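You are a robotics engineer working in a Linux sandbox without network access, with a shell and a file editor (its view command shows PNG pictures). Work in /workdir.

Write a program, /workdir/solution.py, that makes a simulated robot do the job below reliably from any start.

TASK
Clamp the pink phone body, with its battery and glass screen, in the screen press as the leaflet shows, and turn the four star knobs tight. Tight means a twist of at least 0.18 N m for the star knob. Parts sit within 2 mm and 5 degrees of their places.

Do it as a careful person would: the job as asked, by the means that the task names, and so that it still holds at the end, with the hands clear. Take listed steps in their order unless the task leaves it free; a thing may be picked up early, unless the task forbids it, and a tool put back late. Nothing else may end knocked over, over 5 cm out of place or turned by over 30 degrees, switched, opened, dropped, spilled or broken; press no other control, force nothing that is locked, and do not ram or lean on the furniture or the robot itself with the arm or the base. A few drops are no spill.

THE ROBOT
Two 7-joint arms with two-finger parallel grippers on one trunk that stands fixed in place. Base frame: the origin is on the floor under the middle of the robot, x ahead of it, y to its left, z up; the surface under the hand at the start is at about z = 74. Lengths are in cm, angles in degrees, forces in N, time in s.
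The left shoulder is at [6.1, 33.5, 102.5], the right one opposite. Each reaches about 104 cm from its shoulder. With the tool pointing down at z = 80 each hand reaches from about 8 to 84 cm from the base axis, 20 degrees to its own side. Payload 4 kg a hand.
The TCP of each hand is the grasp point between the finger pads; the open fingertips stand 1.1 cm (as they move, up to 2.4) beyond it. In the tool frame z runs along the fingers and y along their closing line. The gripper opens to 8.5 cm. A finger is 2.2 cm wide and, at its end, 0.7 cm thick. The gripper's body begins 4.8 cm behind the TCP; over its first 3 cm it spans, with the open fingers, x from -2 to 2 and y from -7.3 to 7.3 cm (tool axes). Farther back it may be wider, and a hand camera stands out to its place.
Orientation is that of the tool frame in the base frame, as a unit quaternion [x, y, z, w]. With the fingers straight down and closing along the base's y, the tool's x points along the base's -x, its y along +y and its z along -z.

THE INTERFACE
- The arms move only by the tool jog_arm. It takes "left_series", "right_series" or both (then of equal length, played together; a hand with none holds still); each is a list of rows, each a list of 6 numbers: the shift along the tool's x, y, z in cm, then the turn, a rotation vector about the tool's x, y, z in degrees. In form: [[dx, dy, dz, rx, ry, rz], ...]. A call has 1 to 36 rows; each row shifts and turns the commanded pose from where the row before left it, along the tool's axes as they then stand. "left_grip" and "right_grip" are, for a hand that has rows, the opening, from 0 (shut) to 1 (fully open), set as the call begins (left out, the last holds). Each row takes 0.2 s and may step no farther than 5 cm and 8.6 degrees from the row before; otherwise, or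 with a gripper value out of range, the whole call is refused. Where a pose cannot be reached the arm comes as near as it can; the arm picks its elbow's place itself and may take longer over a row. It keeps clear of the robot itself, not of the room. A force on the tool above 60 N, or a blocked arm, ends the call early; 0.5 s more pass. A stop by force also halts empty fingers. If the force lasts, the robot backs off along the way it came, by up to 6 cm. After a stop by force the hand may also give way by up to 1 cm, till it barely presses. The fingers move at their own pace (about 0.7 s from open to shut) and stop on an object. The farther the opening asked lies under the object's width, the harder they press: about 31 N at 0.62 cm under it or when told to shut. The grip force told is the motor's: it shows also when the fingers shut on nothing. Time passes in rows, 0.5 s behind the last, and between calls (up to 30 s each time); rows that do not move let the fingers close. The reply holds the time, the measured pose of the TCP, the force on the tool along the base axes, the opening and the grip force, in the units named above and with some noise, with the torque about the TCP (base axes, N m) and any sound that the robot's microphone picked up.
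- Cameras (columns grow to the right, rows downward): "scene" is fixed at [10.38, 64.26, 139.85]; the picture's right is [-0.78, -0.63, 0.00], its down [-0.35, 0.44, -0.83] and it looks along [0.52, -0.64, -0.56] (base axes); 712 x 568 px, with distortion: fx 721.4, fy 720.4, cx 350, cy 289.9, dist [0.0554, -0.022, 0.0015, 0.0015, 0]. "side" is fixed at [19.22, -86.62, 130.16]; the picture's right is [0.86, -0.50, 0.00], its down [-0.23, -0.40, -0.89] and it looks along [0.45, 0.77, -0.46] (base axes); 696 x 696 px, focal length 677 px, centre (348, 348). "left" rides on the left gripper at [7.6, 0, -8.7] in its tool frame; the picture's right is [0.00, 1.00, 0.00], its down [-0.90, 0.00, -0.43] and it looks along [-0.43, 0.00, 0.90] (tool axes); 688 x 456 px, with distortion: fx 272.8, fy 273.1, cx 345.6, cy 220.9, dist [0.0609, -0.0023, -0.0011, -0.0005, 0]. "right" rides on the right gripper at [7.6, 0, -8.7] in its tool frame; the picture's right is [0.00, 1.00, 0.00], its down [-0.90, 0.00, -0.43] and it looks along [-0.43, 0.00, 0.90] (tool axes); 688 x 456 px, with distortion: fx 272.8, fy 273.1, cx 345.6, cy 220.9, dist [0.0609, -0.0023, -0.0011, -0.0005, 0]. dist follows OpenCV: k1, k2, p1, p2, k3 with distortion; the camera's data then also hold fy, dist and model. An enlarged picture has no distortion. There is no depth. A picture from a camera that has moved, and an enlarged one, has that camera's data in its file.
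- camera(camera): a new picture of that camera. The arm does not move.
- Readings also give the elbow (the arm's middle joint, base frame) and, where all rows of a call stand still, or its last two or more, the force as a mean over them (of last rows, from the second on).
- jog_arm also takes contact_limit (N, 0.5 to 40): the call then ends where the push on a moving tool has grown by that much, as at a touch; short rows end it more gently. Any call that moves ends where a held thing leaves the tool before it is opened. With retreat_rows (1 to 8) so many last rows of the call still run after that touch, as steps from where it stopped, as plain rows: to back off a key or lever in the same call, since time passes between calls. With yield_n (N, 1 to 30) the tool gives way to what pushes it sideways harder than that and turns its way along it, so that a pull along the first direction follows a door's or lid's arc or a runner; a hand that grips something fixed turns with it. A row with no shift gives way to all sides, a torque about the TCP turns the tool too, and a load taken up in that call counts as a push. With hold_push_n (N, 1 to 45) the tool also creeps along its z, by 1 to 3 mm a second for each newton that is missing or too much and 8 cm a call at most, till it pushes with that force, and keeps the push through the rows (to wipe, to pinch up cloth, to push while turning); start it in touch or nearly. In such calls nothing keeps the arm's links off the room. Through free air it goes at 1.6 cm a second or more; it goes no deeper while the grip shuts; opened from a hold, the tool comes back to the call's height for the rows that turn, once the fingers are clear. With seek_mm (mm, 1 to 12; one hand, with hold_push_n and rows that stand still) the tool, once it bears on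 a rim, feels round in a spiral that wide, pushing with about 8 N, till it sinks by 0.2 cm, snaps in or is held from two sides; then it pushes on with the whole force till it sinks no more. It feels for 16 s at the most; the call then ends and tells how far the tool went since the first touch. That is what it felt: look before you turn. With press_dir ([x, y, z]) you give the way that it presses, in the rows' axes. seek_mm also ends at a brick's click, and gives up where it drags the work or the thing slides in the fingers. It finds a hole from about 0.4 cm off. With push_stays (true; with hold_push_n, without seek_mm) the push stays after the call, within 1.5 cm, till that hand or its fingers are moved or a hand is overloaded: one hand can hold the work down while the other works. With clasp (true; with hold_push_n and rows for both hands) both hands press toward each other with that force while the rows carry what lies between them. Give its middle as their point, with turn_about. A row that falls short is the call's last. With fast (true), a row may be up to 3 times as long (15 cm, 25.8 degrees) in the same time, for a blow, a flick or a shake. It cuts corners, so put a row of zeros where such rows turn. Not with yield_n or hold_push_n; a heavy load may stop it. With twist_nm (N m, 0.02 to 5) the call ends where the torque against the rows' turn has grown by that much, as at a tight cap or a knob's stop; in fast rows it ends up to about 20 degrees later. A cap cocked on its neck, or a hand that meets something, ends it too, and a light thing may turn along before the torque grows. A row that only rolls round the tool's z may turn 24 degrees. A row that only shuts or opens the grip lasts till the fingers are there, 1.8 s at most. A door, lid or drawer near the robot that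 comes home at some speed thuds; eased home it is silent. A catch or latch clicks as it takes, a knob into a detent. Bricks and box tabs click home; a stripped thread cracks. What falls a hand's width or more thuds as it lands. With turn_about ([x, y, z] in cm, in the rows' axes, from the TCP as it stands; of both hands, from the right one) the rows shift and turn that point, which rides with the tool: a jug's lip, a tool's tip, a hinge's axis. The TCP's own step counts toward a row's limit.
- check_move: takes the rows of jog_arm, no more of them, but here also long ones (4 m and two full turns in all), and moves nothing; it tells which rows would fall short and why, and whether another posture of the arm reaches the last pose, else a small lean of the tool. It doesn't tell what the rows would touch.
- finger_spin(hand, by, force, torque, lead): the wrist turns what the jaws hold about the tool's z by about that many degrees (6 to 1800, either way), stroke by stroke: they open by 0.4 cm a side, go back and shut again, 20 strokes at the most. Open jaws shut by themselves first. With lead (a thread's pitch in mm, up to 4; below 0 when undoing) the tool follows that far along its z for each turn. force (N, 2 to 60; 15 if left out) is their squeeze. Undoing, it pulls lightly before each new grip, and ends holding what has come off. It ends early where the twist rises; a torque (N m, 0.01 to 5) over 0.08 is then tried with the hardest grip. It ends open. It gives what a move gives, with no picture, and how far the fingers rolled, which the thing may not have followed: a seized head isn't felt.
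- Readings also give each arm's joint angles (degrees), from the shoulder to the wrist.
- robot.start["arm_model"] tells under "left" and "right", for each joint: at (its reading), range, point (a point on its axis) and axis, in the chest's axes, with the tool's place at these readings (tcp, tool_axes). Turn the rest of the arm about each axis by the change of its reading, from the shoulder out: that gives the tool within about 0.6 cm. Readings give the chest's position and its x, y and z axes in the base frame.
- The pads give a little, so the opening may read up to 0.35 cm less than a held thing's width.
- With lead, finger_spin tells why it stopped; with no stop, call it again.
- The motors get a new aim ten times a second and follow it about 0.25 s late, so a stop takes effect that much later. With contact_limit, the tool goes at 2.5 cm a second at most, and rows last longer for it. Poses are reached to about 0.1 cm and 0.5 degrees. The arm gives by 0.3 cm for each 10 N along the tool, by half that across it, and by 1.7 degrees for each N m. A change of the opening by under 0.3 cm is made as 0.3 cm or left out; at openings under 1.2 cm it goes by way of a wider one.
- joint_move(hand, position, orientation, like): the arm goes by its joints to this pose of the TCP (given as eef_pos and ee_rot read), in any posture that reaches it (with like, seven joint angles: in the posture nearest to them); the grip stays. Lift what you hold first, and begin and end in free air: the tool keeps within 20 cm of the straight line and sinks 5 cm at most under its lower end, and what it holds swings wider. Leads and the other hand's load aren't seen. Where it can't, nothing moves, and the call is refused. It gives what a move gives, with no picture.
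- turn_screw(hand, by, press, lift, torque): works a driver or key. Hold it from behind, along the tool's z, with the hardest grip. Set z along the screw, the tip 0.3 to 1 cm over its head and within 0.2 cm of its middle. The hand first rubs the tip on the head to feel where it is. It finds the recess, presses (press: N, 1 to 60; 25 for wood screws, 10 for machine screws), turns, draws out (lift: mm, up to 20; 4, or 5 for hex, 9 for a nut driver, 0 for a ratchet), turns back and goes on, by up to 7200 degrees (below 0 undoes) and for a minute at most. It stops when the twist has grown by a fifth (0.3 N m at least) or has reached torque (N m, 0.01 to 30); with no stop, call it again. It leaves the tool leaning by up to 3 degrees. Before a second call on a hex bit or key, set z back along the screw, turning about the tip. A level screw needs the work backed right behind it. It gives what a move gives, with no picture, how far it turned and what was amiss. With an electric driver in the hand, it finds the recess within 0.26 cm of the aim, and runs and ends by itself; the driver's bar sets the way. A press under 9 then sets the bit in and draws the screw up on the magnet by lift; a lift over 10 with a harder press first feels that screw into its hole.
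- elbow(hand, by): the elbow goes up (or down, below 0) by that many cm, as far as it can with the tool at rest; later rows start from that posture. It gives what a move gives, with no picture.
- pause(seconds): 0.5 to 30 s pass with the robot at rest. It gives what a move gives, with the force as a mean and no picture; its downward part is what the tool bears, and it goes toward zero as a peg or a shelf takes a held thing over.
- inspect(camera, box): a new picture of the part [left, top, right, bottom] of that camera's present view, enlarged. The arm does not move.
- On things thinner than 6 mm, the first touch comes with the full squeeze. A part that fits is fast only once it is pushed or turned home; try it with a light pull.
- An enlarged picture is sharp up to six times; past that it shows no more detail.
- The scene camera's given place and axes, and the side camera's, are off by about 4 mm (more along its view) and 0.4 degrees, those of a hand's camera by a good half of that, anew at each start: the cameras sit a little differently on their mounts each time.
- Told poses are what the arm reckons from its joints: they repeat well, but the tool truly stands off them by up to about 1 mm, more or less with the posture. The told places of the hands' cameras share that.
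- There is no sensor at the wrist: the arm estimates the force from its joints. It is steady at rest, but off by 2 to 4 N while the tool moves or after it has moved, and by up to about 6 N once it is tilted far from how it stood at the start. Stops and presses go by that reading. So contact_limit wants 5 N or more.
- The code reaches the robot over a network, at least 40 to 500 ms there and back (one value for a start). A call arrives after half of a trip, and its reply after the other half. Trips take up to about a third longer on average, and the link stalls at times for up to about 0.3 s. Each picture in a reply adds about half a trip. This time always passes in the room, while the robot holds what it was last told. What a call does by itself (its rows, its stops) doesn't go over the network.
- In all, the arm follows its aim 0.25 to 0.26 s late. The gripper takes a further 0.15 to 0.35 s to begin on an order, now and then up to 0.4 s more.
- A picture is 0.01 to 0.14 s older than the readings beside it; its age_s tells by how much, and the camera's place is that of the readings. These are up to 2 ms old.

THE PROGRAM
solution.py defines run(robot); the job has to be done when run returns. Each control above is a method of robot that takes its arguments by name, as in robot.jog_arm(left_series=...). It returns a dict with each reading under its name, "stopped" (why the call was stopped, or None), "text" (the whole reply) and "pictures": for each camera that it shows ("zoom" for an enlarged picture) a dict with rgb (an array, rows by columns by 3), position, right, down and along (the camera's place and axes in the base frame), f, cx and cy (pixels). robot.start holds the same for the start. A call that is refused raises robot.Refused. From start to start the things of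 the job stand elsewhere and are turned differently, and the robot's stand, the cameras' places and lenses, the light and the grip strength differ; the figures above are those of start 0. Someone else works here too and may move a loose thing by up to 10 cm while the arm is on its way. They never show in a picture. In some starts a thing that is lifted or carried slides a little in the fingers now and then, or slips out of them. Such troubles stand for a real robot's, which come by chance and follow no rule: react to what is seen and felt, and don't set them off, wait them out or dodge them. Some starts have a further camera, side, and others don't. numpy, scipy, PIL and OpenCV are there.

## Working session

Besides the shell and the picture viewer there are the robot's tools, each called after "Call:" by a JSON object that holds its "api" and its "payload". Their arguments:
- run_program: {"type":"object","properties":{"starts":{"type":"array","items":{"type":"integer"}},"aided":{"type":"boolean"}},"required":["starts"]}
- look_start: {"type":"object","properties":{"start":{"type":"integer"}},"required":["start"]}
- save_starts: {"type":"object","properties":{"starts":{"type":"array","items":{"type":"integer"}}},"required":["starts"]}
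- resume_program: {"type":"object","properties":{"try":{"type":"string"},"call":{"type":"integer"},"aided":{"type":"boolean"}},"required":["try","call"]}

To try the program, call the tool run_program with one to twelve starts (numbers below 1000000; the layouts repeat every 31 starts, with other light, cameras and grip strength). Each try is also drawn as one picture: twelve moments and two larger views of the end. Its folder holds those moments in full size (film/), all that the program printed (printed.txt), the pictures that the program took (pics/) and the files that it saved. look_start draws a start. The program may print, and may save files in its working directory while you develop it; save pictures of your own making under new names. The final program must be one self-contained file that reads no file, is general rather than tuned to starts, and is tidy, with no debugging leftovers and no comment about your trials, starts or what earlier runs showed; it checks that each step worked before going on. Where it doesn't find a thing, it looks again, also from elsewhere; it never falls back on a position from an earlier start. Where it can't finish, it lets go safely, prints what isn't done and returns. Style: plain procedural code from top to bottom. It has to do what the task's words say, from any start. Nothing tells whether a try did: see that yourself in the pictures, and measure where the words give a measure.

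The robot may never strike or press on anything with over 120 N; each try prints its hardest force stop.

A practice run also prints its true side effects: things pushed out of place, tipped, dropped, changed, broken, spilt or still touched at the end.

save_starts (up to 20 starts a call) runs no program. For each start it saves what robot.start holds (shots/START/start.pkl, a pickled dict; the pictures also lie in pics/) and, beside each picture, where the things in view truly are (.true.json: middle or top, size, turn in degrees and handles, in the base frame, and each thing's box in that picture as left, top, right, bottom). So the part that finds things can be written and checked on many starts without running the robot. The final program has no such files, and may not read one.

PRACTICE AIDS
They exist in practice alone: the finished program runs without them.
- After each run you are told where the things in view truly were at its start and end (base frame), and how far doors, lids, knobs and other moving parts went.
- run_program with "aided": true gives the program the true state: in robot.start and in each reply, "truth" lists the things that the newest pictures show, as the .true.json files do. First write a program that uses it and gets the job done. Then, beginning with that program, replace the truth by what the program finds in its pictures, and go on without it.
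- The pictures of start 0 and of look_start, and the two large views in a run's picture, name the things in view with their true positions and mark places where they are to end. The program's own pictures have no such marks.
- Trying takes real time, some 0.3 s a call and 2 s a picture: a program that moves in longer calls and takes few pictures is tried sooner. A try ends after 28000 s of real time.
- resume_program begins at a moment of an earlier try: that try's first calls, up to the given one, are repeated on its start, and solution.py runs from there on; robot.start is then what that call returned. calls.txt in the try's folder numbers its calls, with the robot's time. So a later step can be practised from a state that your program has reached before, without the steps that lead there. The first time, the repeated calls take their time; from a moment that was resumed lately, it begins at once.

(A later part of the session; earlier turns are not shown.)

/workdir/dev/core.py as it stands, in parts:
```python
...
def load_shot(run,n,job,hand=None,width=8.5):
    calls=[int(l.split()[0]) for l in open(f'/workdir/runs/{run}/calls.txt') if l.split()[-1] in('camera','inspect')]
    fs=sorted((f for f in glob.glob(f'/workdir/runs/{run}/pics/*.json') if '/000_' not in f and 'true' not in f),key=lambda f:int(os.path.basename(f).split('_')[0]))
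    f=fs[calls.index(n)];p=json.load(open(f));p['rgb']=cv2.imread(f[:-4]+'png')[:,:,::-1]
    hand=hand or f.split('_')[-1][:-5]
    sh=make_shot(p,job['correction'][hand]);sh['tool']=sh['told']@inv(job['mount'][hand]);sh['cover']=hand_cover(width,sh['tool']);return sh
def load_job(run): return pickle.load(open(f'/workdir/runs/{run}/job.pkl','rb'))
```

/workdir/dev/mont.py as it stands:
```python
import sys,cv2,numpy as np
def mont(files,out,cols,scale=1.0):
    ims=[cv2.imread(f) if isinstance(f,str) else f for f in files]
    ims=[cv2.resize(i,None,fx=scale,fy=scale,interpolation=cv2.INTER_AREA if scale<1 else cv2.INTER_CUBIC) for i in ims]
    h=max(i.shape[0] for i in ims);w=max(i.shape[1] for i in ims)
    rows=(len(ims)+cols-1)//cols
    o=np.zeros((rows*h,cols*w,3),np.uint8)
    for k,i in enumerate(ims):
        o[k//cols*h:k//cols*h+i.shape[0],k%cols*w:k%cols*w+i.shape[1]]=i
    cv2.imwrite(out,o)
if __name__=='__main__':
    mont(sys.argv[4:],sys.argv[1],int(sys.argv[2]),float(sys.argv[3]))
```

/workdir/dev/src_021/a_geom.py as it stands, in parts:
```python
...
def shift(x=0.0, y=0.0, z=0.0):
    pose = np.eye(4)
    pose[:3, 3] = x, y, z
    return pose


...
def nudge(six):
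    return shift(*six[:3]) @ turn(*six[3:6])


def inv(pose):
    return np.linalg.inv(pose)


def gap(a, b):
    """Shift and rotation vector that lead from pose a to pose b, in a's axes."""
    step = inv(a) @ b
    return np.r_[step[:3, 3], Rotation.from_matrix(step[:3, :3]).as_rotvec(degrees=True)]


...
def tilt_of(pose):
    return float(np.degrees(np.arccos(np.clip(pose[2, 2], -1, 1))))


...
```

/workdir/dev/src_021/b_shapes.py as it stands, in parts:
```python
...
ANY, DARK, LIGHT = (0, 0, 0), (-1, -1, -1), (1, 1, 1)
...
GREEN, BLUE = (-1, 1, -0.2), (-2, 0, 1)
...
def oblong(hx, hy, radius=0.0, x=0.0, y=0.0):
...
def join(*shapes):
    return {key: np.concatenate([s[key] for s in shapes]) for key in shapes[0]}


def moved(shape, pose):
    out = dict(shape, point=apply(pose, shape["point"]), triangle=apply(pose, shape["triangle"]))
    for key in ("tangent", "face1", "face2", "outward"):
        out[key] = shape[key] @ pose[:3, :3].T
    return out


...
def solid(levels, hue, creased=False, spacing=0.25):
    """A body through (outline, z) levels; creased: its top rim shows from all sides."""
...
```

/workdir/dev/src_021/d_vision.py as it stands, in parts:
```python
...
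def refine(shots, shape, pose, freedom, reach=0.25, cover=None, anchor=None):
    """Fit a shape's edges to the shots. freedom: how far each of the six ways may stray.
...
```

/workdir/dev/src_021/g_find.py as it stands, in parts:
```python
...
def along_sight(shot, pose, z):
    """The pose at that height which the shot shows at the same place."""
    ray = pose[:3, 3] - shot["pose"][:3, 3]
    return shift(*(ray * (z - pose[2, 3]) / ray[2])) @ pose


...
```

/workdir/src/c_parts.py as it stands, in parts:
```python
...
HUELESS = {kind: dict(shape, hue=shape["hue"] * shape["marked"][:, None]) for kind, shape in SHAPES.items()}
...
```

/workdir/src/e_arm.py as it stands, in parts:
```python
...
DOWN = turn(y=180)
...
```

```bash
cd /workdir; dev/lg 023_start4 600 690 150 | head -50; echo; dev/lg 023_start1 195 330 150 | head -80
```

```text
[602] pulled [-0.02 0.04 0.49] 0.01 [2. -3.8 -3.]
[606] press [-0.11 0.08 0.01 -0.27 -0.56 0.07] 0.68 0.45 98.88
[607] PLACED knob [0.13 -0.13 0.48 -0.28 -0.13 -5.91] 0.84 0.66 1.0
[607] PLAN knob right [0.29 -0.5 -3.13 -20.91 12.07 118.57] 4.2 [78.31 0.85 73.91] 0 ['seat']
[610] sight knob [78.27 0.91 73.91] [-0.04 0.06 0 0 0 0.39] 0.64 0.24 18.69 1.0
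[610] AGAIN knob
[623] fallen knob [78.31 0.87 73.9] 1 64 0.8 0.76 0.62 [-0.1 0 -0.1 3.4 0.8 120.2]
[623] PLAN knob right [0.58 0 -3.13 31.26 0 -177.27] 4.2 [78.31 0.87 73.92] 0 ['seat']
[626] sight knob [78.29 0.89 73.91] [0.01 0.02 0 0 0 -0.02] 0.64 0.26 18.69 1.0
[626] AGAIN knob
[639] fallen knob [78.28 0.86 74.] 1 63 0.82 0.79 0.63 [0 0 0 1.5 -1.5 179.9]
[639] PLAN knob right [0.58 0 -3.13 31.26 0 -177.27] 4.2 [78.28 0.86 73.92] 0 ['seat']
[642] sight knob [78.26 0.92 73.91] [0.04 0.04 -0.01 0 0 0.65] 0.65 0.27 18.69 1.0
[642] AGAIN knob
[655] fallen knob [78.3 0.86 74.02] 1 -56 0.82 0.79 0.65 [-0.1 0 0 -0.4 2.4 60.4]
[655] PLAN knob right [-0.29 -0.5 -3.13 -10.47 18.13 59.37] 4.2 [78.3 0.86 73.92] 0 ['seat']
[658] sight knob [78.27 0.92 73.91] [-0.07 0.01 -0.01 0 0 0.41] 0.64 0.25 18.69 1.0
[658] AGAIN knob
[671] fallen knob [78.29 0.86 73.99] 1 -56 0.83 0.8 0.66 [0 0 0 0.5 1.4 60.2]
[671] PLAN knob right [-0.29 -0.5 -3.13 -10.47 18.13 59.37] 4.2 [78.29 0.86 73.92] 0 ['seat']
[674] sight knob [78.27 0.89 73.91] [-0.04 0 -0.01 0 0 0.26] 0.67 0.31 18.69 1.0
[680] gripped 2.8 39.3 [-0.03 0 -0.09 -0.49 0.02 -0.18]
[682] held knob [0.01 0 0 0.22 0.11 -0.15] 0.89 0.86 1.0 2.8
[684] held knob [0 0 0 0.14 0.07 -0.04] 0.82 0.8 1.0 2.8
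[685] press [-0.07 -0.04 0 -0.06 0.03 0.13] 0.83 0.64 75.94
[689] hover [0.07 -0.01 0.93 0.2 -0.32 0.22] [1. 0.4 -0.2]

[195] sight battery [51.02 13.27 74.95] [-0.03 -0.04 0 0 0 -0.06] 0.83 0.68 46.09 0.71
[201] gripped 4.0 18.8 [0.03 0.05 -0.01 0.11 0 0.41]
[203] held battery [-0.02 -0.05 -0.01 0.03 0.05 -0.22] 0.93 0.91 0.73 4.0
[204] <jog_arm> stopped in row 10 held thing left the tool
[204] SLIPPED battery [59.87 2.8 83.42]
[206] UNSEATED battery
[218] not there battery [65.49 -3.8 76.25]
[221] sight battery [58.11 4.44 74.95] [-0.05 0.07 0.01 0 0 0.08] 0.63 0.59 45.37 0.7
[221] PLAN battery left [0 0 -2.41 0 0 -180.] 5.4 [58.11 4.44 74.95] 0 ['seat']
[223] sight battery [58.37 3.93 74.95] [0.57 -0.05 0 0 0 0.03] 0.55 0.26 40.54 0.66
[223] AGAIN battery
[232] sight battery [58.15 4.39 74.95] [-0.01 0.05 0 0 0 0.07] 0.7 0.7 45.37 0.71
[232] PLAN battery left [0 0 -2.41 0 0 -180.] 5.4 [58.15 4.39 74.95] 0 ['seat']
[234] sight battery [58.12 4.28 74.95] [0.07 -0.09 0 0 0 0.01] 0.54 0.17 42.0 0.58
[234] AGAIN battery
[246] fallen battery [58.19 4.43 75.11] 18 -59 0.82 0.86 0.72 [0 0 0.1 -0.2 -0.8 0.3]
[246] PLAN battery left [0 0 -2.41 0 0 -180.] 5.4 [58.19 4.43 75.11] 18 []
[248] askew battery [-0.01 -0.07 -0.05 -0.1 -0.09 -0.1] 0.91
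[254] gripped 4.0 22.6 [-0.02 0.01 0.05 -0.12 -0.09 -0.18]
[255] <jog_arm> stopped in row 5 held thing left the tool
[255] SLIPPED battery [57.44 4.37 79.31]
[269] fallen battery [58.18 4.33 75.05] 18 -60 0.86 0.88 0.83 [0 0 0 -0.2 -0.8 0.2]
[269] PLAN battery left [0 0 -2.41 0 0 -180.] 5.4 [58.18 4.33 75.05] 18 []
[271] askew battery [-0.01 -0.04 -0.03 -0.05 0.05 -0.1] 0.91
[277] gripped 4.0 22.3 [0 0.01 -0.03 0.1 0.09 -0.09]
[279] held battery [-0.03 -0.01 -0.01 -0.23 0.22 -0.01] 0.93 0.9 0.73 4.0
[279] ASIDE battery [45.54 -7.02 74.01] 0 0.0
[280] <jog_arm> stopped in row 7 held thing left the tool
[280] SLIPPED battery [45.54 -7. 78.99]
[295] fallen battery [45.43 -6.95 73.96] 1 -60 0.88 0.87 0.85 [0 0 0 3.9 0 -0.2]
[295] PLAN battery left [0 0 -2.41 0 0 -180.] 5.4 [45.43 -6.95 73.93] 0 ['seat']
[298] sight battery [45.4 -6.99 73.95] [0.03 -0.04 0.02 0 0 0.01] 0.94 0.91 46.09 0.72
[304] gripped 4.0 18.3 [0.01 0 0.01 0.08 -0.31 -0.11]
[306] held battery [0 0 0 -0.02 0.03 0.12] 0.94 0.9 0.76 4.0
[308] held battery [0 0 -0.01 -0.09 0.06 -0.04] 0.82 0.77 0.54 4.0
[309] press [0.03 0.02 0 0 0 -0.1] 0.86 0.67 34.4
[313] hover [-0.02 -0.02 0.6 0.25 0.01 -0.09] [0.8 -0.1 -1.4]
[314] <jog_arm> stopped in row 7 force
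[314] entered [-0.01 -0.03 0.3 0.25 -0.15 -0.09] 0.4 [0.5 1.2 0.2]
[317] press [0.01 -0.02 0 0.01 -0.01 -0.13] 0.74 0.55 59.9
[318] PLACED battery [0.01 0.05 0.29 0.02 -0.17 0.1] 0.91 0.91 0.63
[323] tamped 15 -0.05
[328] tamped 15 -0.07
```

```bash
cd /workdir; python dev/mont.py view/a.png 3 0.85 runs/023_start4/dbg_0328* runs/023_start4/dbg_0336* runs/023_start4/dbg_0338* runs/023_start4/dbg_0435* runs/023_start4/dbg_0438* runs/023_start4/dbg_0626*
```

```text
(no output)
```

View /workdir/view/a.png

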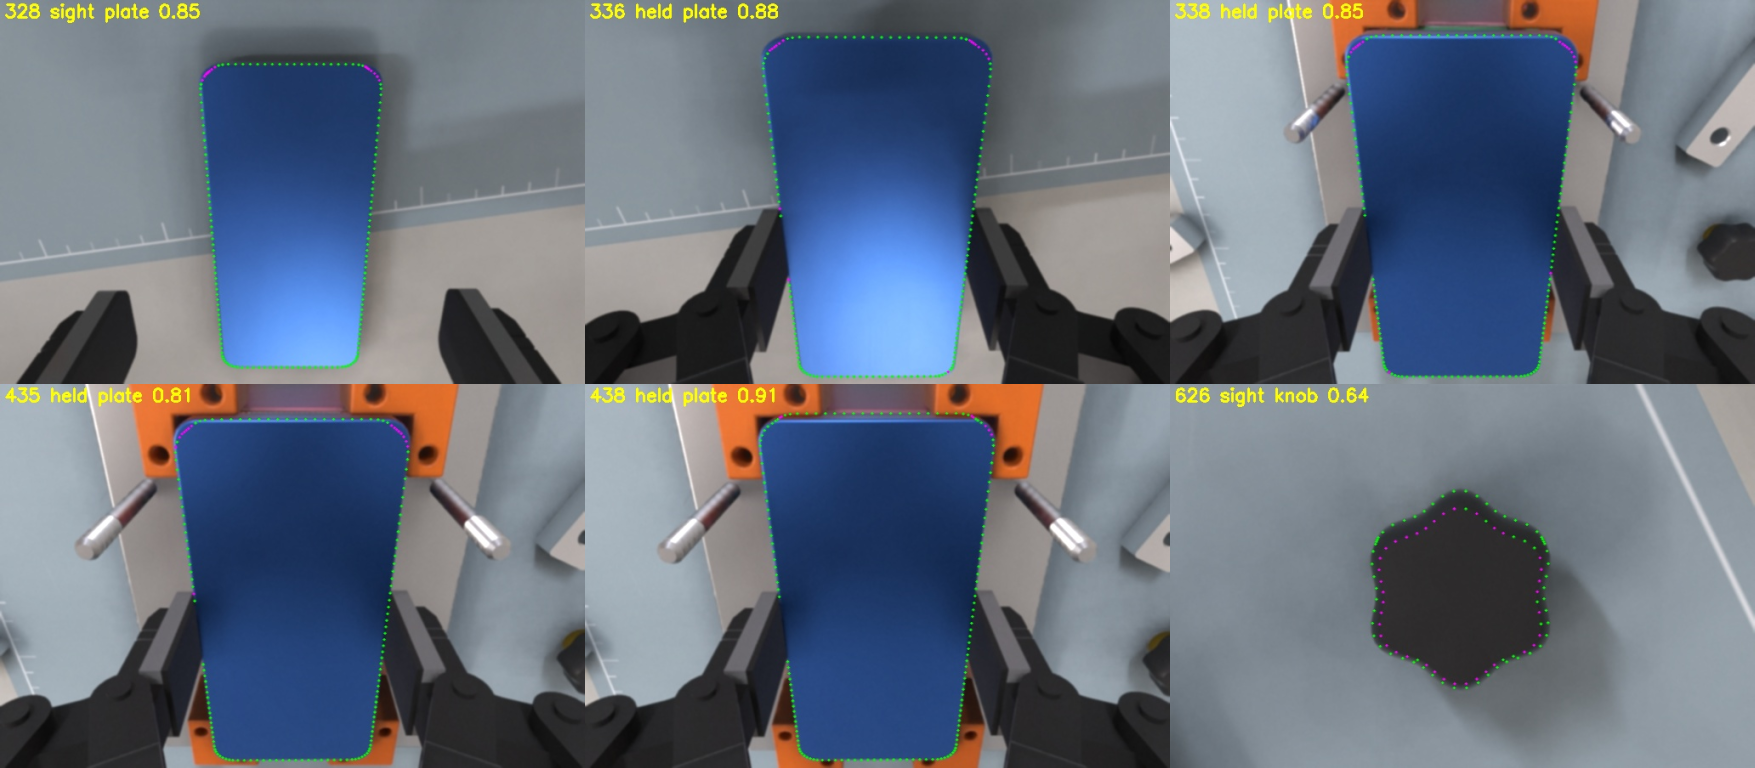

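```bash
cd /workdir; cat src/b_shapes.py | sed -n 1,102p; ls runs/023_start4/pics | head -5; ls runs/021_start3/pics | head -3; nproc; free -g
```

```text
# ---------------------------------------------------------------- shapes
# A shape holds points along its edges, for matching with pictures, and
# triangles, for telling which of those points are hidden. An edge's hue is the
# way in which the colour changes from its outside to its inside (zero: any).

ANY, DARK, LIGHT = (0, 0, 0), (-1, -1, -1), (1, 1, 1)
ORANGE, RED, PINK = (1, 0, -2), (1, -1, -1), (1, -1.5, 0)
GREEN, BLUE = (-1, 1, -0.2), (-2, 0, 1)


def ring(outline, z):
    return np.c_[outline, np.full(len(outline), float(z))]


def oblong(hx, hy, radius=0.0, x=0.0, y=0.0):
    points = []
    for k, (sx, sy) in enumerate(((1, 1), (-1, 1), (-1, -1), (1, -1))):
        for a in np.radians(90 * k + np.linspace(0, 90, 5 if radius > 0.3 else 3 if radius else 1)):
            points.append([x + sx * (hx - radius) + radius * np.cos(a),
                           y + sy * (hy - radius) + radius * np.sin(a)])
    return np.array(points)


def circle(radius, x=0.0, y=0.0, count=16, lobe=0.0):
    a = np.linspace(0, 2 * np.pi, count, endpoint=False)
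    r = radius + lobe * np.cos(6 * a)
    return np.c_[x + r * np.cos(a), y + r * np.sin(a)]


def edges(starts, ends, face1, face2, hue, marked, outward=None, spacing=0.25):
    lengths = norm(ends - starts)
    counts = np.ceil(lengths / spacing).astype(int)
    i = np.repeat(np.arange(len(starts)), counts)
    along = np.concatenate([(np.arange(n) + 0.5) / max(n, 1) for n in counts])[:, None]
    outward = unit(face1 + face2) if outward is None else outward
    return {"point": starts[i] + along * (ends - starts)[i], "tangent": unit(ends - starts)[i],
            "face1": face1[i], "face2": face2[i], "outward": outward[i],
            "length": lengths[i] / counts[i], "marked": np.full(len(i), marked),
            "hue": np.tile(unit(np.array(hue, float)), (len(i), 1)),
            "triangle": np.zeros((0, 3, 3))}


def join(*shapes):
    return {key: np.concatenate([s[key] for s in shapes]) for key in shapes[0]}


def moved(shape, pose):
    out = dict(shape, point=apply(pose, shape["point"]), triangle=apply(pose, shape["triangle"]))
    for key in ("tangent", "face1", "face2", "outward"):
        out[key] = shape[key] @ pose[:3, :3].T
    return out


def subset(shape, keep):
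    return {key: value if key == "triangle" else value[keep] for key, value in shape.items()}


def solid(levels, hue, creased=False, spacing=0.25):
    """A body through (outline, z) levels; creased: its top rim shows from all sides."""
    rings = [ring(outline, z) for outline, z in levels]
    after = [np.roll(r, -1, 0) for r in rings]
    up = np.tile([0.0, 0.0, 1.0], (len(rings[0]), 1))
    sides = [unit(np.cross(after[k] - rings[k], rings[k + 1] - rings[k]))
             for k in range(len(rings) - 1)]
    faces = [-up] + sides + [up]
    pieces, triangles = [], []
    for k, r in enumerate(rings):
        top = k == len(rings) - 1
        pieces.append(edges(r, after[k], faces[k], faces[k + 1], hue, creased and top, None, spacing))
        if not top:
            pieces.append(edges(r, rings[k + 1], sides[k], np.roll(sides[k], 1, 0), hue, False,
                                None, spacing))
            triangles += [np.stack([r, after[k], after[k + 1]], 1),
                          np.stack([r, after[k + 1], rings[k + 1]], 1)]
    for r, way in ((rings[0], -1), (rings[-1], 1)):
        triangles.append(np.stack([np.tile(r[0], (len(r) - 2, 1)), r[1:-1], r[2:]][::way], 1))
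    return dict(join(*pieces), triangle=np.concatenate(triangles))


def patch(outline, z, hue, spacing=0.25):
    """The border of a hole or a print on a face that looks upward."""
    r = ring(outline, z)
    after = np.roll(r, -1, 0)
    up = np.tile([0.0, 0.0, 1.0], (len(r), 1))
    return edges(r, after, up, up, hue, True, unit(np.cross(after - r, up)), spacing)


def underside(outline, hue):
    """The same on the foot of a part."""
    return moved(patch(outline[::-1] * (1, -1), 0, hue), turn(x=180))


def block(x0, x1, y0, y1, z0, z1):
    outline = oblong((x1 - x0) / 2, abs(y1 - y0) / 2, 0, (x0 + x1) / 2, (y0 + y1) / 2)
    return solid([(outline, z0), (outline, z1)], ANY, spacing=0.8)


def ell(inset):
    a, b = 1.3 - inset, 0.3 + inset
    return np.array([[a, a], [-a, a], [-a, b], [b, b], [b, -a], [a, -a]])


000_left.json
000_left.png
000_right.json
000_right.png
000_scene.json
2
               total        used        free      shared  buff/cache   available
Mem:               3           0           3           0           0           3
Swap:              0           0           0ls: cannot access 'runs/021_start3/pics': No such file or directory
```

```bash
cd /workdir; cat > dev/h1.py <<'E'
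from core import *
import re
kind=sys.argv[1]
def models():
    o=oblong(6.2,2.9,0.7)
    base=solid([(o,0.03),(o,0.97)],BLUE)
    cre=solid([(o,0.03),(o,0.97)],ANY,creased=True)
    return {'base':base,'cre':cre}
M=models()
for run in sys.argv[2:]:
    run='023_start'+run
    L=open(f'runs/{run}/log.txt').read().split('\n');job=load_job(run);g=None;k=0
    for l in L:
        m=re.match(r'\[(\d+) \d+s\] PLAN (\w+) (\w+) \[(.*?)\]',l)
        if m: g=(m[2],m[3],DOWN@nudge(np.array(m[4].split(),float)));k=0
        m=re.match(r'\[(\d+) \d+s\]   held '+kind,l)
        if m and k<2:
            k+=1
            sh=load_shot(run,int(m[1]),job,g[1],5.8);p=sh['tool']@inv(g[2])
            out=[]
            for name,shape in M.items():
                fs=[refine([sh],shape,p@shift(x),(0.2,0.2,0.1,1.5,1.5,2),r) for x,r in((0,.25),(-.2,.08),(-.1,.08),(0,.08),(.1,.08),(.2,.08))]
                f=lambda f:'%5.2f/%.2f'%(gap(p,along_sight(sh,f['pose'],p[2,3]))[0],f['share'])
                b=max(fs,key=lambda f:f['share'])
                out.append(name+' '+f(fs[0])+' best '+f(b)+' z %.2f t %.1f'%tuple(gap(p,b['pose'])[[2,4]])+' span %.2f'%np.ptp([gap(p,along_sight(sh,q['pose'],p[2,3]))[0] for q in fs]))
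            print(run[4:],m[1],'lean %2.0f'%(180-tilt_of(g[2])),' | '.join(out))
E
python dev/h1.py plate 4 18 1 2 7 8 9 11 19 20 21
```

```text
start4 336 lean  0 base  0.04/0.87 best -0.07/0.92 z 0.05 t -0.3 span 0.11 | cre -0.09/0.90 best -0.09/0.90 z -0.01 t -0.7 span 0.32
start4 338 lean  0 base  0.04/0.85 best -0.15/0.88 z 0.02 t -1.0 span 0.21 | cre -0.01/0.84 best -0.07/0.90 z -0.01 t -0.6 span 0.26
start18 331 lean  5 base  0.02/0.92 best  0.02/0.93 z -0.06 t 0.3 span 0.18 | cre  0.02/0.92 best  0.02/0.93 z -0.07 t 0.3 span 0.39
start18 333 lean  5 base -0.15/0.86 best -0.15/0.86 z -0.10 t -0.0 span 0.53 | cre  0.03/0.91 best  0.03/0.91 z -0.09 t 0.4 span 0.41
start1 438 lean  0 base  0.03/0.88 best -0.06/0.93 z 0.06 t -0.2 span 0.10 | cre -0.06/0.94 best -0.06/0.94 z 0.06 t -0.1 span 0.14
start1 440 lean  0 base  0.03/0.87 best  0.03/0.87 z 0.01 t 0.3 span 0.27 | cre -0.01/0.87 best -0.06/0.90 z 0.03 t -0.2 span 0.27
start2 292 lean  5 base  0.01/0.94 best  0.01/0.94 z -0.08 t 0.4 span 0.01 | cre  0.01/0.95 best  0.01/0.95 z -0.08 t 0.4 span 0.29
start2 294 lean  5 base -0.00/0.91 best -0.00/0.92 z -0.08 t 0.2 span 0.23 | cre  0.03/0.90 best  0.03/0.90 z -0.07 t 0.4 span 0.22
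start7 339 lean  0 base  0.04/0.89 best -0.07/0.92 z 0.06 t 0.1 span 0.11 | cre -0.10/0.89 best -0.07/0.90 z 0.05 t 0.1 span 0.26
start7 341 lean  0 base  0.04/0.81 best  0.04/0.82 z 0.02 t 0.5 span 0.13 | cre -0.08/0.86 best -0.08/0.86 z 0.03 t -0.0 span 0.39
start8 291 lean  0 base -0.05/0.88 best -0.14/0.91 z -0.04 t -0.2 span 0.10 | cre -0.14/0.91 best -0.14/0.92 z -0.04 t -0.2 span 0.15
start8 293 lean  0 base -0.05/0.86 best -0.25/0.87 z -0.05 t -1.0 span 0.20 | cre -0.08/0.88 best -0.13/0.89 z -0.04 t -0.1 span 0.27
start9 288 lean  0 base  0.06/0.94 best  0.06/0.94 z -0.02 t 0.3 span 0.09 | cre  0.06/0.94 best  0.06/0.94 z -0.01 t 0.2 span 0.28
start9 290 lean  0 base -0.03/0.86 best -0.03/0.86 z -0.05 t -0.2 span 0.28 | cre -0.00/0.87 best  0.06/0.92 z -0.05 t 0.5 span 0.27
start11 327 lean  0 base -0.01/0.96 best -0.01/0.96 z 0.03 t 0.3 span 0.08 | cre -0.01/0.94 best -0.01/0.94 z 0.03 t 0.3 span 0.08
start11 329 lean  0 base -0.10/0.79 best -0.10/0.80 z 0.02 t -0.1 span 0.34 | cre -0.01/0.89 best -0.01/0.89 z 0.03 t 0.3 span 0.39
start19 334 lean  0 base -0.02/0.92 best -0.02/0.92 z 0.03 t -0.4 span 0.13 | cre -0.03/0.93 best -0.03/0.93 z -0.03 t -0.8 span 0.23
start19 336 lean  0 base  0.10/0.86 best -0.03/0.88 z 0.01 t -0.5 span 0.43 | cre -0.01/0.94 best -0.01/0.94 z 0.02 t -0.4 span 0.37
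start20 290 lean  0 base  0.10/0.86 best  0.01/0.91 z 0.03 t -0.4 span 0.09 | cre  0.01/0.88 best  0.02/0.88 z 0.03 t -0.4 span 0.22
start20 292 lean  0 base  0.10/0.84 best  0.10/0.84 z 0.00 t 0.1 span 0.31 | cre  0.00/0.87 best  0.00/0.87 z 0.01 t -0.5 span 0.35
start21 368 lean  0 base  0.01/0.86 best -0.11/0.92 z -0.01 t 0.0 span 0.12 | cre -0.12/0.92 best -0.12/0.92 z -0.03 t 0.3 span 0.30
start21 393 lean  0 base -0.03/0.85 best  0.10/0.91 z -0.01 t -0.1 span 0.13 | cre  0.10/0.91 best  0.10/0.91 z -0.02 t -0.3 span 0.23
start21 395 lean  0 base -0.03/0.86 best -0.03/0.86 z -0.04 t 0.1 span 0.14 | cre  0.12/0.92 best  0.12/0.92 z -0.05 t -0.5 span 0.24
```

```bash
cd /workdir; python - <<'E'
s=open('dev/h1.py').read()
s=s.replace("""    o=oblong(6.2,2.9,0.7)
""","""    o=oblong(6.2,2.9,0.7)
    if kind!='plate':
        b=HUELESS[kind];top=(b['face1']!=b['face2']).any(1)&(b['face2'][:,2]>.99)
        return {'base':b,'cre':dict(b,marked=b['marked']|top)}
""").replace("g[1],5.8);p=","g[1],float(l.split()[-1]));sq=np.diag([1,float(l.split()[-1])/5.7 if kind=='foam' else 1,1,1]);p=").replace("refine([sh],shape,","refine([sh],moved(shape,sq),")
open('dev/h1.py','w').write(s)
E
for k in body foam glass; do echo $k; python dev/h1.py $k 4 2 8 9 11 19 20 | sed 's/span...../ /g; s/lean//'; done
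```

```text
body
start4 220   0 base -0.02/0.97 best -0.02/0.97 z 0.01 t 0.2   | cre -0.02/0.97 best -0.02/0.97 z 0.01 t 0.2  
start4 222   0 base -0.02/0.96 best -0.02/0.96 z 0.01 t 0.3   | cre -0.02/0.96 best -0.02/0.96 z 0.01 t 0.3  
start2 178   0 base -0.05/0.99 best -0.05/0.99 z 0.09 t -0.3   | cre -0.05/0.94 best -0.05/0.94 z 0.09 t -0.3  
start2 180   0 base -0.05/0.89 best -0.05/0.89 z 0.09 t -0.3   | cre -0.05/0.90 best -0.05/0.90 z 0.09 t -0.3  
start8 177   0 base -0.05/0.98 best -0.05/0.98 z 0.03 t -0.2   | cre -0.05/0.98 best -0.05/0.98 z 0.03 t -0.2  
start8 179   0 base -0.05/0.98 best -0.05/0.98 z 0.03 t -0.1   | cre -0.05/0.98 best -0.05/0.98 z 0.03 t -0.1  
start9 175   0 base -0.04/0.98 best -0.04/0.98 z 0.02 t -0.2   | cre -0.04/0.98 best -0.04/0.98 z 0.02 t -0.2  
start9 177   0 base -0.04/0.97 best -0.04/0.97 z 0.02 t -0.1   | cre -0.04/0.97 best -0.04/0.97 z 0.02 t -0.1  
start11 214   0 base  0.02/0.96 best  0.02/0.96 z 0.01 t 0.1   | cre  0.02/0.96 best  0.02/0.96 z 0.01 t 0.1  
start11 216   0 base  0.03/0.90 best  0.03/0.90 z 0.02 t 0.2   | cre  0.03/0.90 best  0.03/0.90 z 0.02 t 0.2  
start19 196   0 base -0.04/0.98 best -0.04/0.98 z 0.03 t -0.1   | cre -0.04/0.93 best -0.04/0.93 z 0.03 t -0.1  
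start19 198   0 base -0.04/0.97 best -0.04/0.97 z 0.03 t -0.0   | cre -0.04/0.97 best -0.04/0.97 z 0.03 t -0.0  
start20 177   0 base  0.03/0.97 best  0.03/0.97 z -0.00 t -0.1   | cre  0.03/0.92 best  0.03/0.92 z -0.00 t -0.1  
start20 179   0 base  0.03/0.97 best  0.03/0.97 z 0.00 t -0.1   | cre  0.03/0.92 best  0.03/0.93 z 0.00 t -0.1  
foam
start4 311   0 base  0.05/0.92 best  0.05/0.93 z -0.16 t 0.2   | cre  0.04/0.95 best  0.04/0.95 z -0.16 t 0.2  
start4 313   0 base  0.05/0.92 best  0.05/0.92 z -0.15 t 0.2   | cre  0.12/0.81 best  0.04/0.92 z -0.15 t 0.1  
start2 267   0 base -0.02/0.92 best -0.02/0.92 z 0.05 t -0.3   | cre -0.02/0.92 best -0.02/0.93 z 0.05 t -0.3  
start2 269   0 base -0.02/0.94 best -0.01/0.94 z 0.06 t -0.4   | cre  0.04/0.87 best -0.03/0.92 z 0.06 t -0.5  
start8 266   0 base  0.00/0.95 best  0.00/0.95 z -0.00 t -0.5   | cre -0.05/0.87 best  0.01/0.94 z -0.00 t -0.4  
start8 268   0 base -0.00/0.95 best -0.00/0.95 z -0.00 t -0.5   | cre -0.05/0.88 best  0.01/0.94 z -0.01 t -0.4  
start9 263   0 base -0.01/0.92 best -0.01/0.93 z -0.03 t 0.3   | cre -0.07/0.85 best -0.00/0.92 z -0.03 t 0.4  
start9 265   0 base -0.02/0.94 best -0.02/0.95 z -0.03 t 0.2   | cre -0.07/0.88 best -0.01/0.93 z -0.04 t 0.3  
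start11 303   0 base -0.00/0.93 best -0.00/0.93 z -0.04 t 0.4   | cre -0.00/0.93 best -0.00/0.93 z -0.04 t 0.4  
start11 305   0 base -0.00/0.94 best -0.00/0.94 z -0.02 t 0.3   | cre -0.00/0.94 best -0.00/0.94 z -0.02 t 0.3  
start19 309   0 base  0.05/0.95 best  0.05/0.95 z -0.05 t 0.3   | cre  0.04/0.95 best  0.04/0.95 z -0.05 t 0.2  
start19 311   0 base  0.05/0.94 best  0.05/0.94 z -0.05 t 0.3   | cre  0.08/0.89 best  0.04/0.90 z -0.04 t 0.2  
start20 266   0 base  0.02/0.93 best  0.02/0.93 z 0.04 t 0.1   | cre  0.03/0.94 best  0.03/0.94 z 0.04 t 0.1  
start20 268   0 base  0.01/0.95 best  0.01/0.95 z 0.05 t 0.1   | cre -0.02/0.90 best  0.03/0.91 z 0.05 t 0.2  
glass
start4 285   0 base -0.05/0.91 best -0.05/0.91 z -0.02 t 0.3   | cre -0.04/0.91 best -0.04/0.91 z -0.02 t 0.3  
start4 287   0 base -0.06/0.87 best -0.04/0.88 z 0.01 t 0.3   | cre -0.05/0.88 best -0.04/0.89 z 0.00 t 0.3  
start2 241   0 base -0.02/0.96 best -0.02/0.96 z 0.01 t 0.4   | cre -0.01/0.96 best -0.01/0.96 z 0.01 t 0.4  
start2 243   0 base -0.04/0.84 best -0.05/0.85 z 0.05 t 0.2   | cre -0.03/0.87 best -0.03/0.87 z 0.07 t 0.2  
start8 241   0 base -0.07/0.95 best -0.07/0.96 z -0.04 t -0.2   | cre -0.07/0.96 best -0.07/0.96 z -0.04 t -0.2  
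start8 243   0 base -0.06/0.89 best -0.06/0.90 z -0.02 t -0.2   | cre -0.06/0.90 best -0.06/0.90 z -0.02 t -0.2  
start9 238   0 base -0.07/0.95 best -0.07/0.95 z -0.07 t -0.1   | cre -0.07/0.96 best -0.07/0.96 z -0.07 t -0.1  
start9 240   0 base -0.05/0.92 best -0.05/0.92 z -0.04 t 0.2   | cre -0.06/0.92 best -0.06/0.93 z -0.04 t 0.2  
start11 277   0 base  0.01/0.92 best  0.01/0.92 z 0.02 t 0.2   | cre  0.01/0.92 best  0.01/0.92 z 0.02 t 0.2  
start11 279   0 base -0.01/0.87 best -0.01/0.87 z 0.04 t 0.2   | cre -0.01/0.87 best -0.01/0.87 z 0.04 t 0.2  
start19 261   0 base -0.06/0.96 best -0.06/0.96 z -0.08 t -0.7   | cre -0.06/0.95 best -0.06/0.95 z -0.08 t -0.7  
start19 263   0 base -0.03/0.87 best -0.03/0.88 z -0.03 t -0.3   | cre -0.04/0.88 best -0.04/0.89 z -0.03 t -0.3  
start20 240   0 base -0.01/0.96 best -0.01/0.96 z -0.06 t -0.3   | cre -0.02/0.96 best -0.02/0.96 z -0.06 t -0.3  
start20 242   0 base  0.01/0.88 best -0.01/0.88 z -0.01 t -0.1   | cre  0.01/0.89 best  0.01/0.89 z -0.02 t -0.1  
```

```bash
cd /workdir; cat dev/xe.py; echo ------; cat dev/xd.py; ls runs/023_start15/*.pkl; tail -45 runs/023_start15/calls.txt | head -12
```

```text
_deliver=deliver;_dropped=set();_rng=[]
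def deliver(job,choice):
    kind=job['load']['kind'];key=(kind,len(job['placed']));hand=choice['hand']
    if not _rng: _rng.append(np.random.default_rng(int(_tm.time()*1000)%100000))
    r=_rng[0]
    if 'seat' in choice and key not in _dropped:
        _dropped.add(key)
        if r.random()<{'guide':.8,'knob':1,'bar':1}.get(kind,.3):
            seat=choice['seat'];goal=drawn_in(job,hand,carrying(job,job['press'][hand]@seat@shift(z=KINDS[kind]['entry']-seat[2,3]+HOVER)))
            start=job['aim'][hand]
            for up in (0,2,4,7,11,16,22):
                poses=route(job,hand,goal,min(start[2,3],goal[2,3])+up)
                fine=[p for a,b in zip([start]+poses,poses) for p in between(a,b,1.8)]
                if way_is_clear(job,hand,[p for p in fine if all(apart(p,q)>.5 or norm(gap(p,q)[3:])>5 for q in(start,goal))],opening(job,hand)): break
            d=r.uniform(2,16);k=next((i for i,p in enumerate(poses) if apart(p,goal)<d),0)
            jog(job,hand,poses[:max(k-1,1)])
            note('DROP',kind,round(d))
            try: jog(job,hand,poses[max(k-1,1):max(k-1,1)+2]+[poses[min(max(k-1,1)+1,len(poses)-1)]]*2,min(opening(job,hand)+1.2,8.5))
            except Slipped: pass
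            raise Slipped
    return _deliver(job,choice)
def finish(): print(' '.join(l.split()[2][:4].lower()+(':'+l.split()[3][:3] if l.split()[2]=='DROP' else '') for l in _D['log'] if l.split()[2] not in('SLIPPED','UNSEATED'))[-500:],'cpu %.0f real %.0f'%(_tm.process_time(),_tm.time()-_D['t']))
------

_deliver=deliver;_dropped=set();_rng=[]
def deliver(job,choice):
    kind=job['load']['kind'];key=(kind,len(job['placed']));hand=choice['hand']
    if not _rng: _rng.append(np.random.default_rng(int(_tm.time()*1000)%100000))
    r=_rng[0]
    if 'seat' in choice and key not in _dropped:
        _dropped.add(key)
        if r.random()<{'guide':.5,'knob':.7}.get(kind,1):
            seat=choice['seat'];goal=drawn_in(job,hand,carrying(job,job['press'][hand]@seat@shift(z=KINDS[kind]['entry']-seat[2,3]+HOVER)))
            start=job['aim'][hand]
            for up in (0,2,4,7,11,16,22):
                poses=route(job,hand,goal,min(start[2,3],goal[2,3])+up)
                fine=[p for a,b in zip([start]+poses,poses) for p in between(a,b,1.8)]
                if way_is_clear(job,hand,[p for p in fine if all(apart(p,q)>.5 or norm(gap(p,q)[3:])>5 for q in(start,goal))],opening(job,hand)): break
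            d=r.uniform(2,16);k=next((i for i,p in enumerate(poses) if apart(p,goal)<d),0)
            jog(job,hand,poses[:max(k-1,1)])
            note('DROP',kind,round(d))
            try: jog(job,hand,poses[max(k-1,1):max(k-1,1)+2]+[poses[min(max(k-1,1)+1,len(poses)-1)]]*2,min(opening(job,hand)+1.2,8.5))
            except Slipped: pass
            raise Slipped
    return _deliver(job,choice)
def tighten(job): pass
def finish(): print(' '.join(l.split()[2][:4].lower()+(':'+l.split()[3][:3] if l.split()[2]=='DROP' else '') for l in _D['log'] if l.split()[2] not in('SLIPPED','UNSEATED'))[-500:],'cpu %.0f real %.0f'%(_tm.process_time(),_tm.time()-_D['t']))
runs/023_start15/job.pkl
runs/023_start15/job_0065.pkl
runs/023_start15/job_0091.pkl
runs/023_start15/job_0117.pkl
runs/023_start15/job_0143.pkl
runs/023_start15/job_0169.pkl
runs/023_start15/job_0195.pkl
runs/023_start15/job_0233.pkl
runs/023_start15/job_0258.pkl
runs/023_start15/loc_0252.pkl
runs/023_start15/loc_0258.pkl
runs/023_start15/loc_0264.pkl
runs/023_start15/loc_0270.pkl
runs/023_start15/loc_0276.pkl
runs/023_start15/loc_0282.pkl
runs/023_start15/loc_0288.pkl
runs/023_start15/loc_0294.pkl
251 425.6 s jog_arm
252 425.9 s inspect
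253 434.0 s jog_arm
254 434.3 s inspect
255 436.4 s jog_arm
256 436.8 s inspect
257 439.0 s jog_arm
258 439.4 s inspect
259 449.7 s jog_arm
260 450.1 s inspect
261 452.2 s jog_arm
262 452.6 s inspect
```

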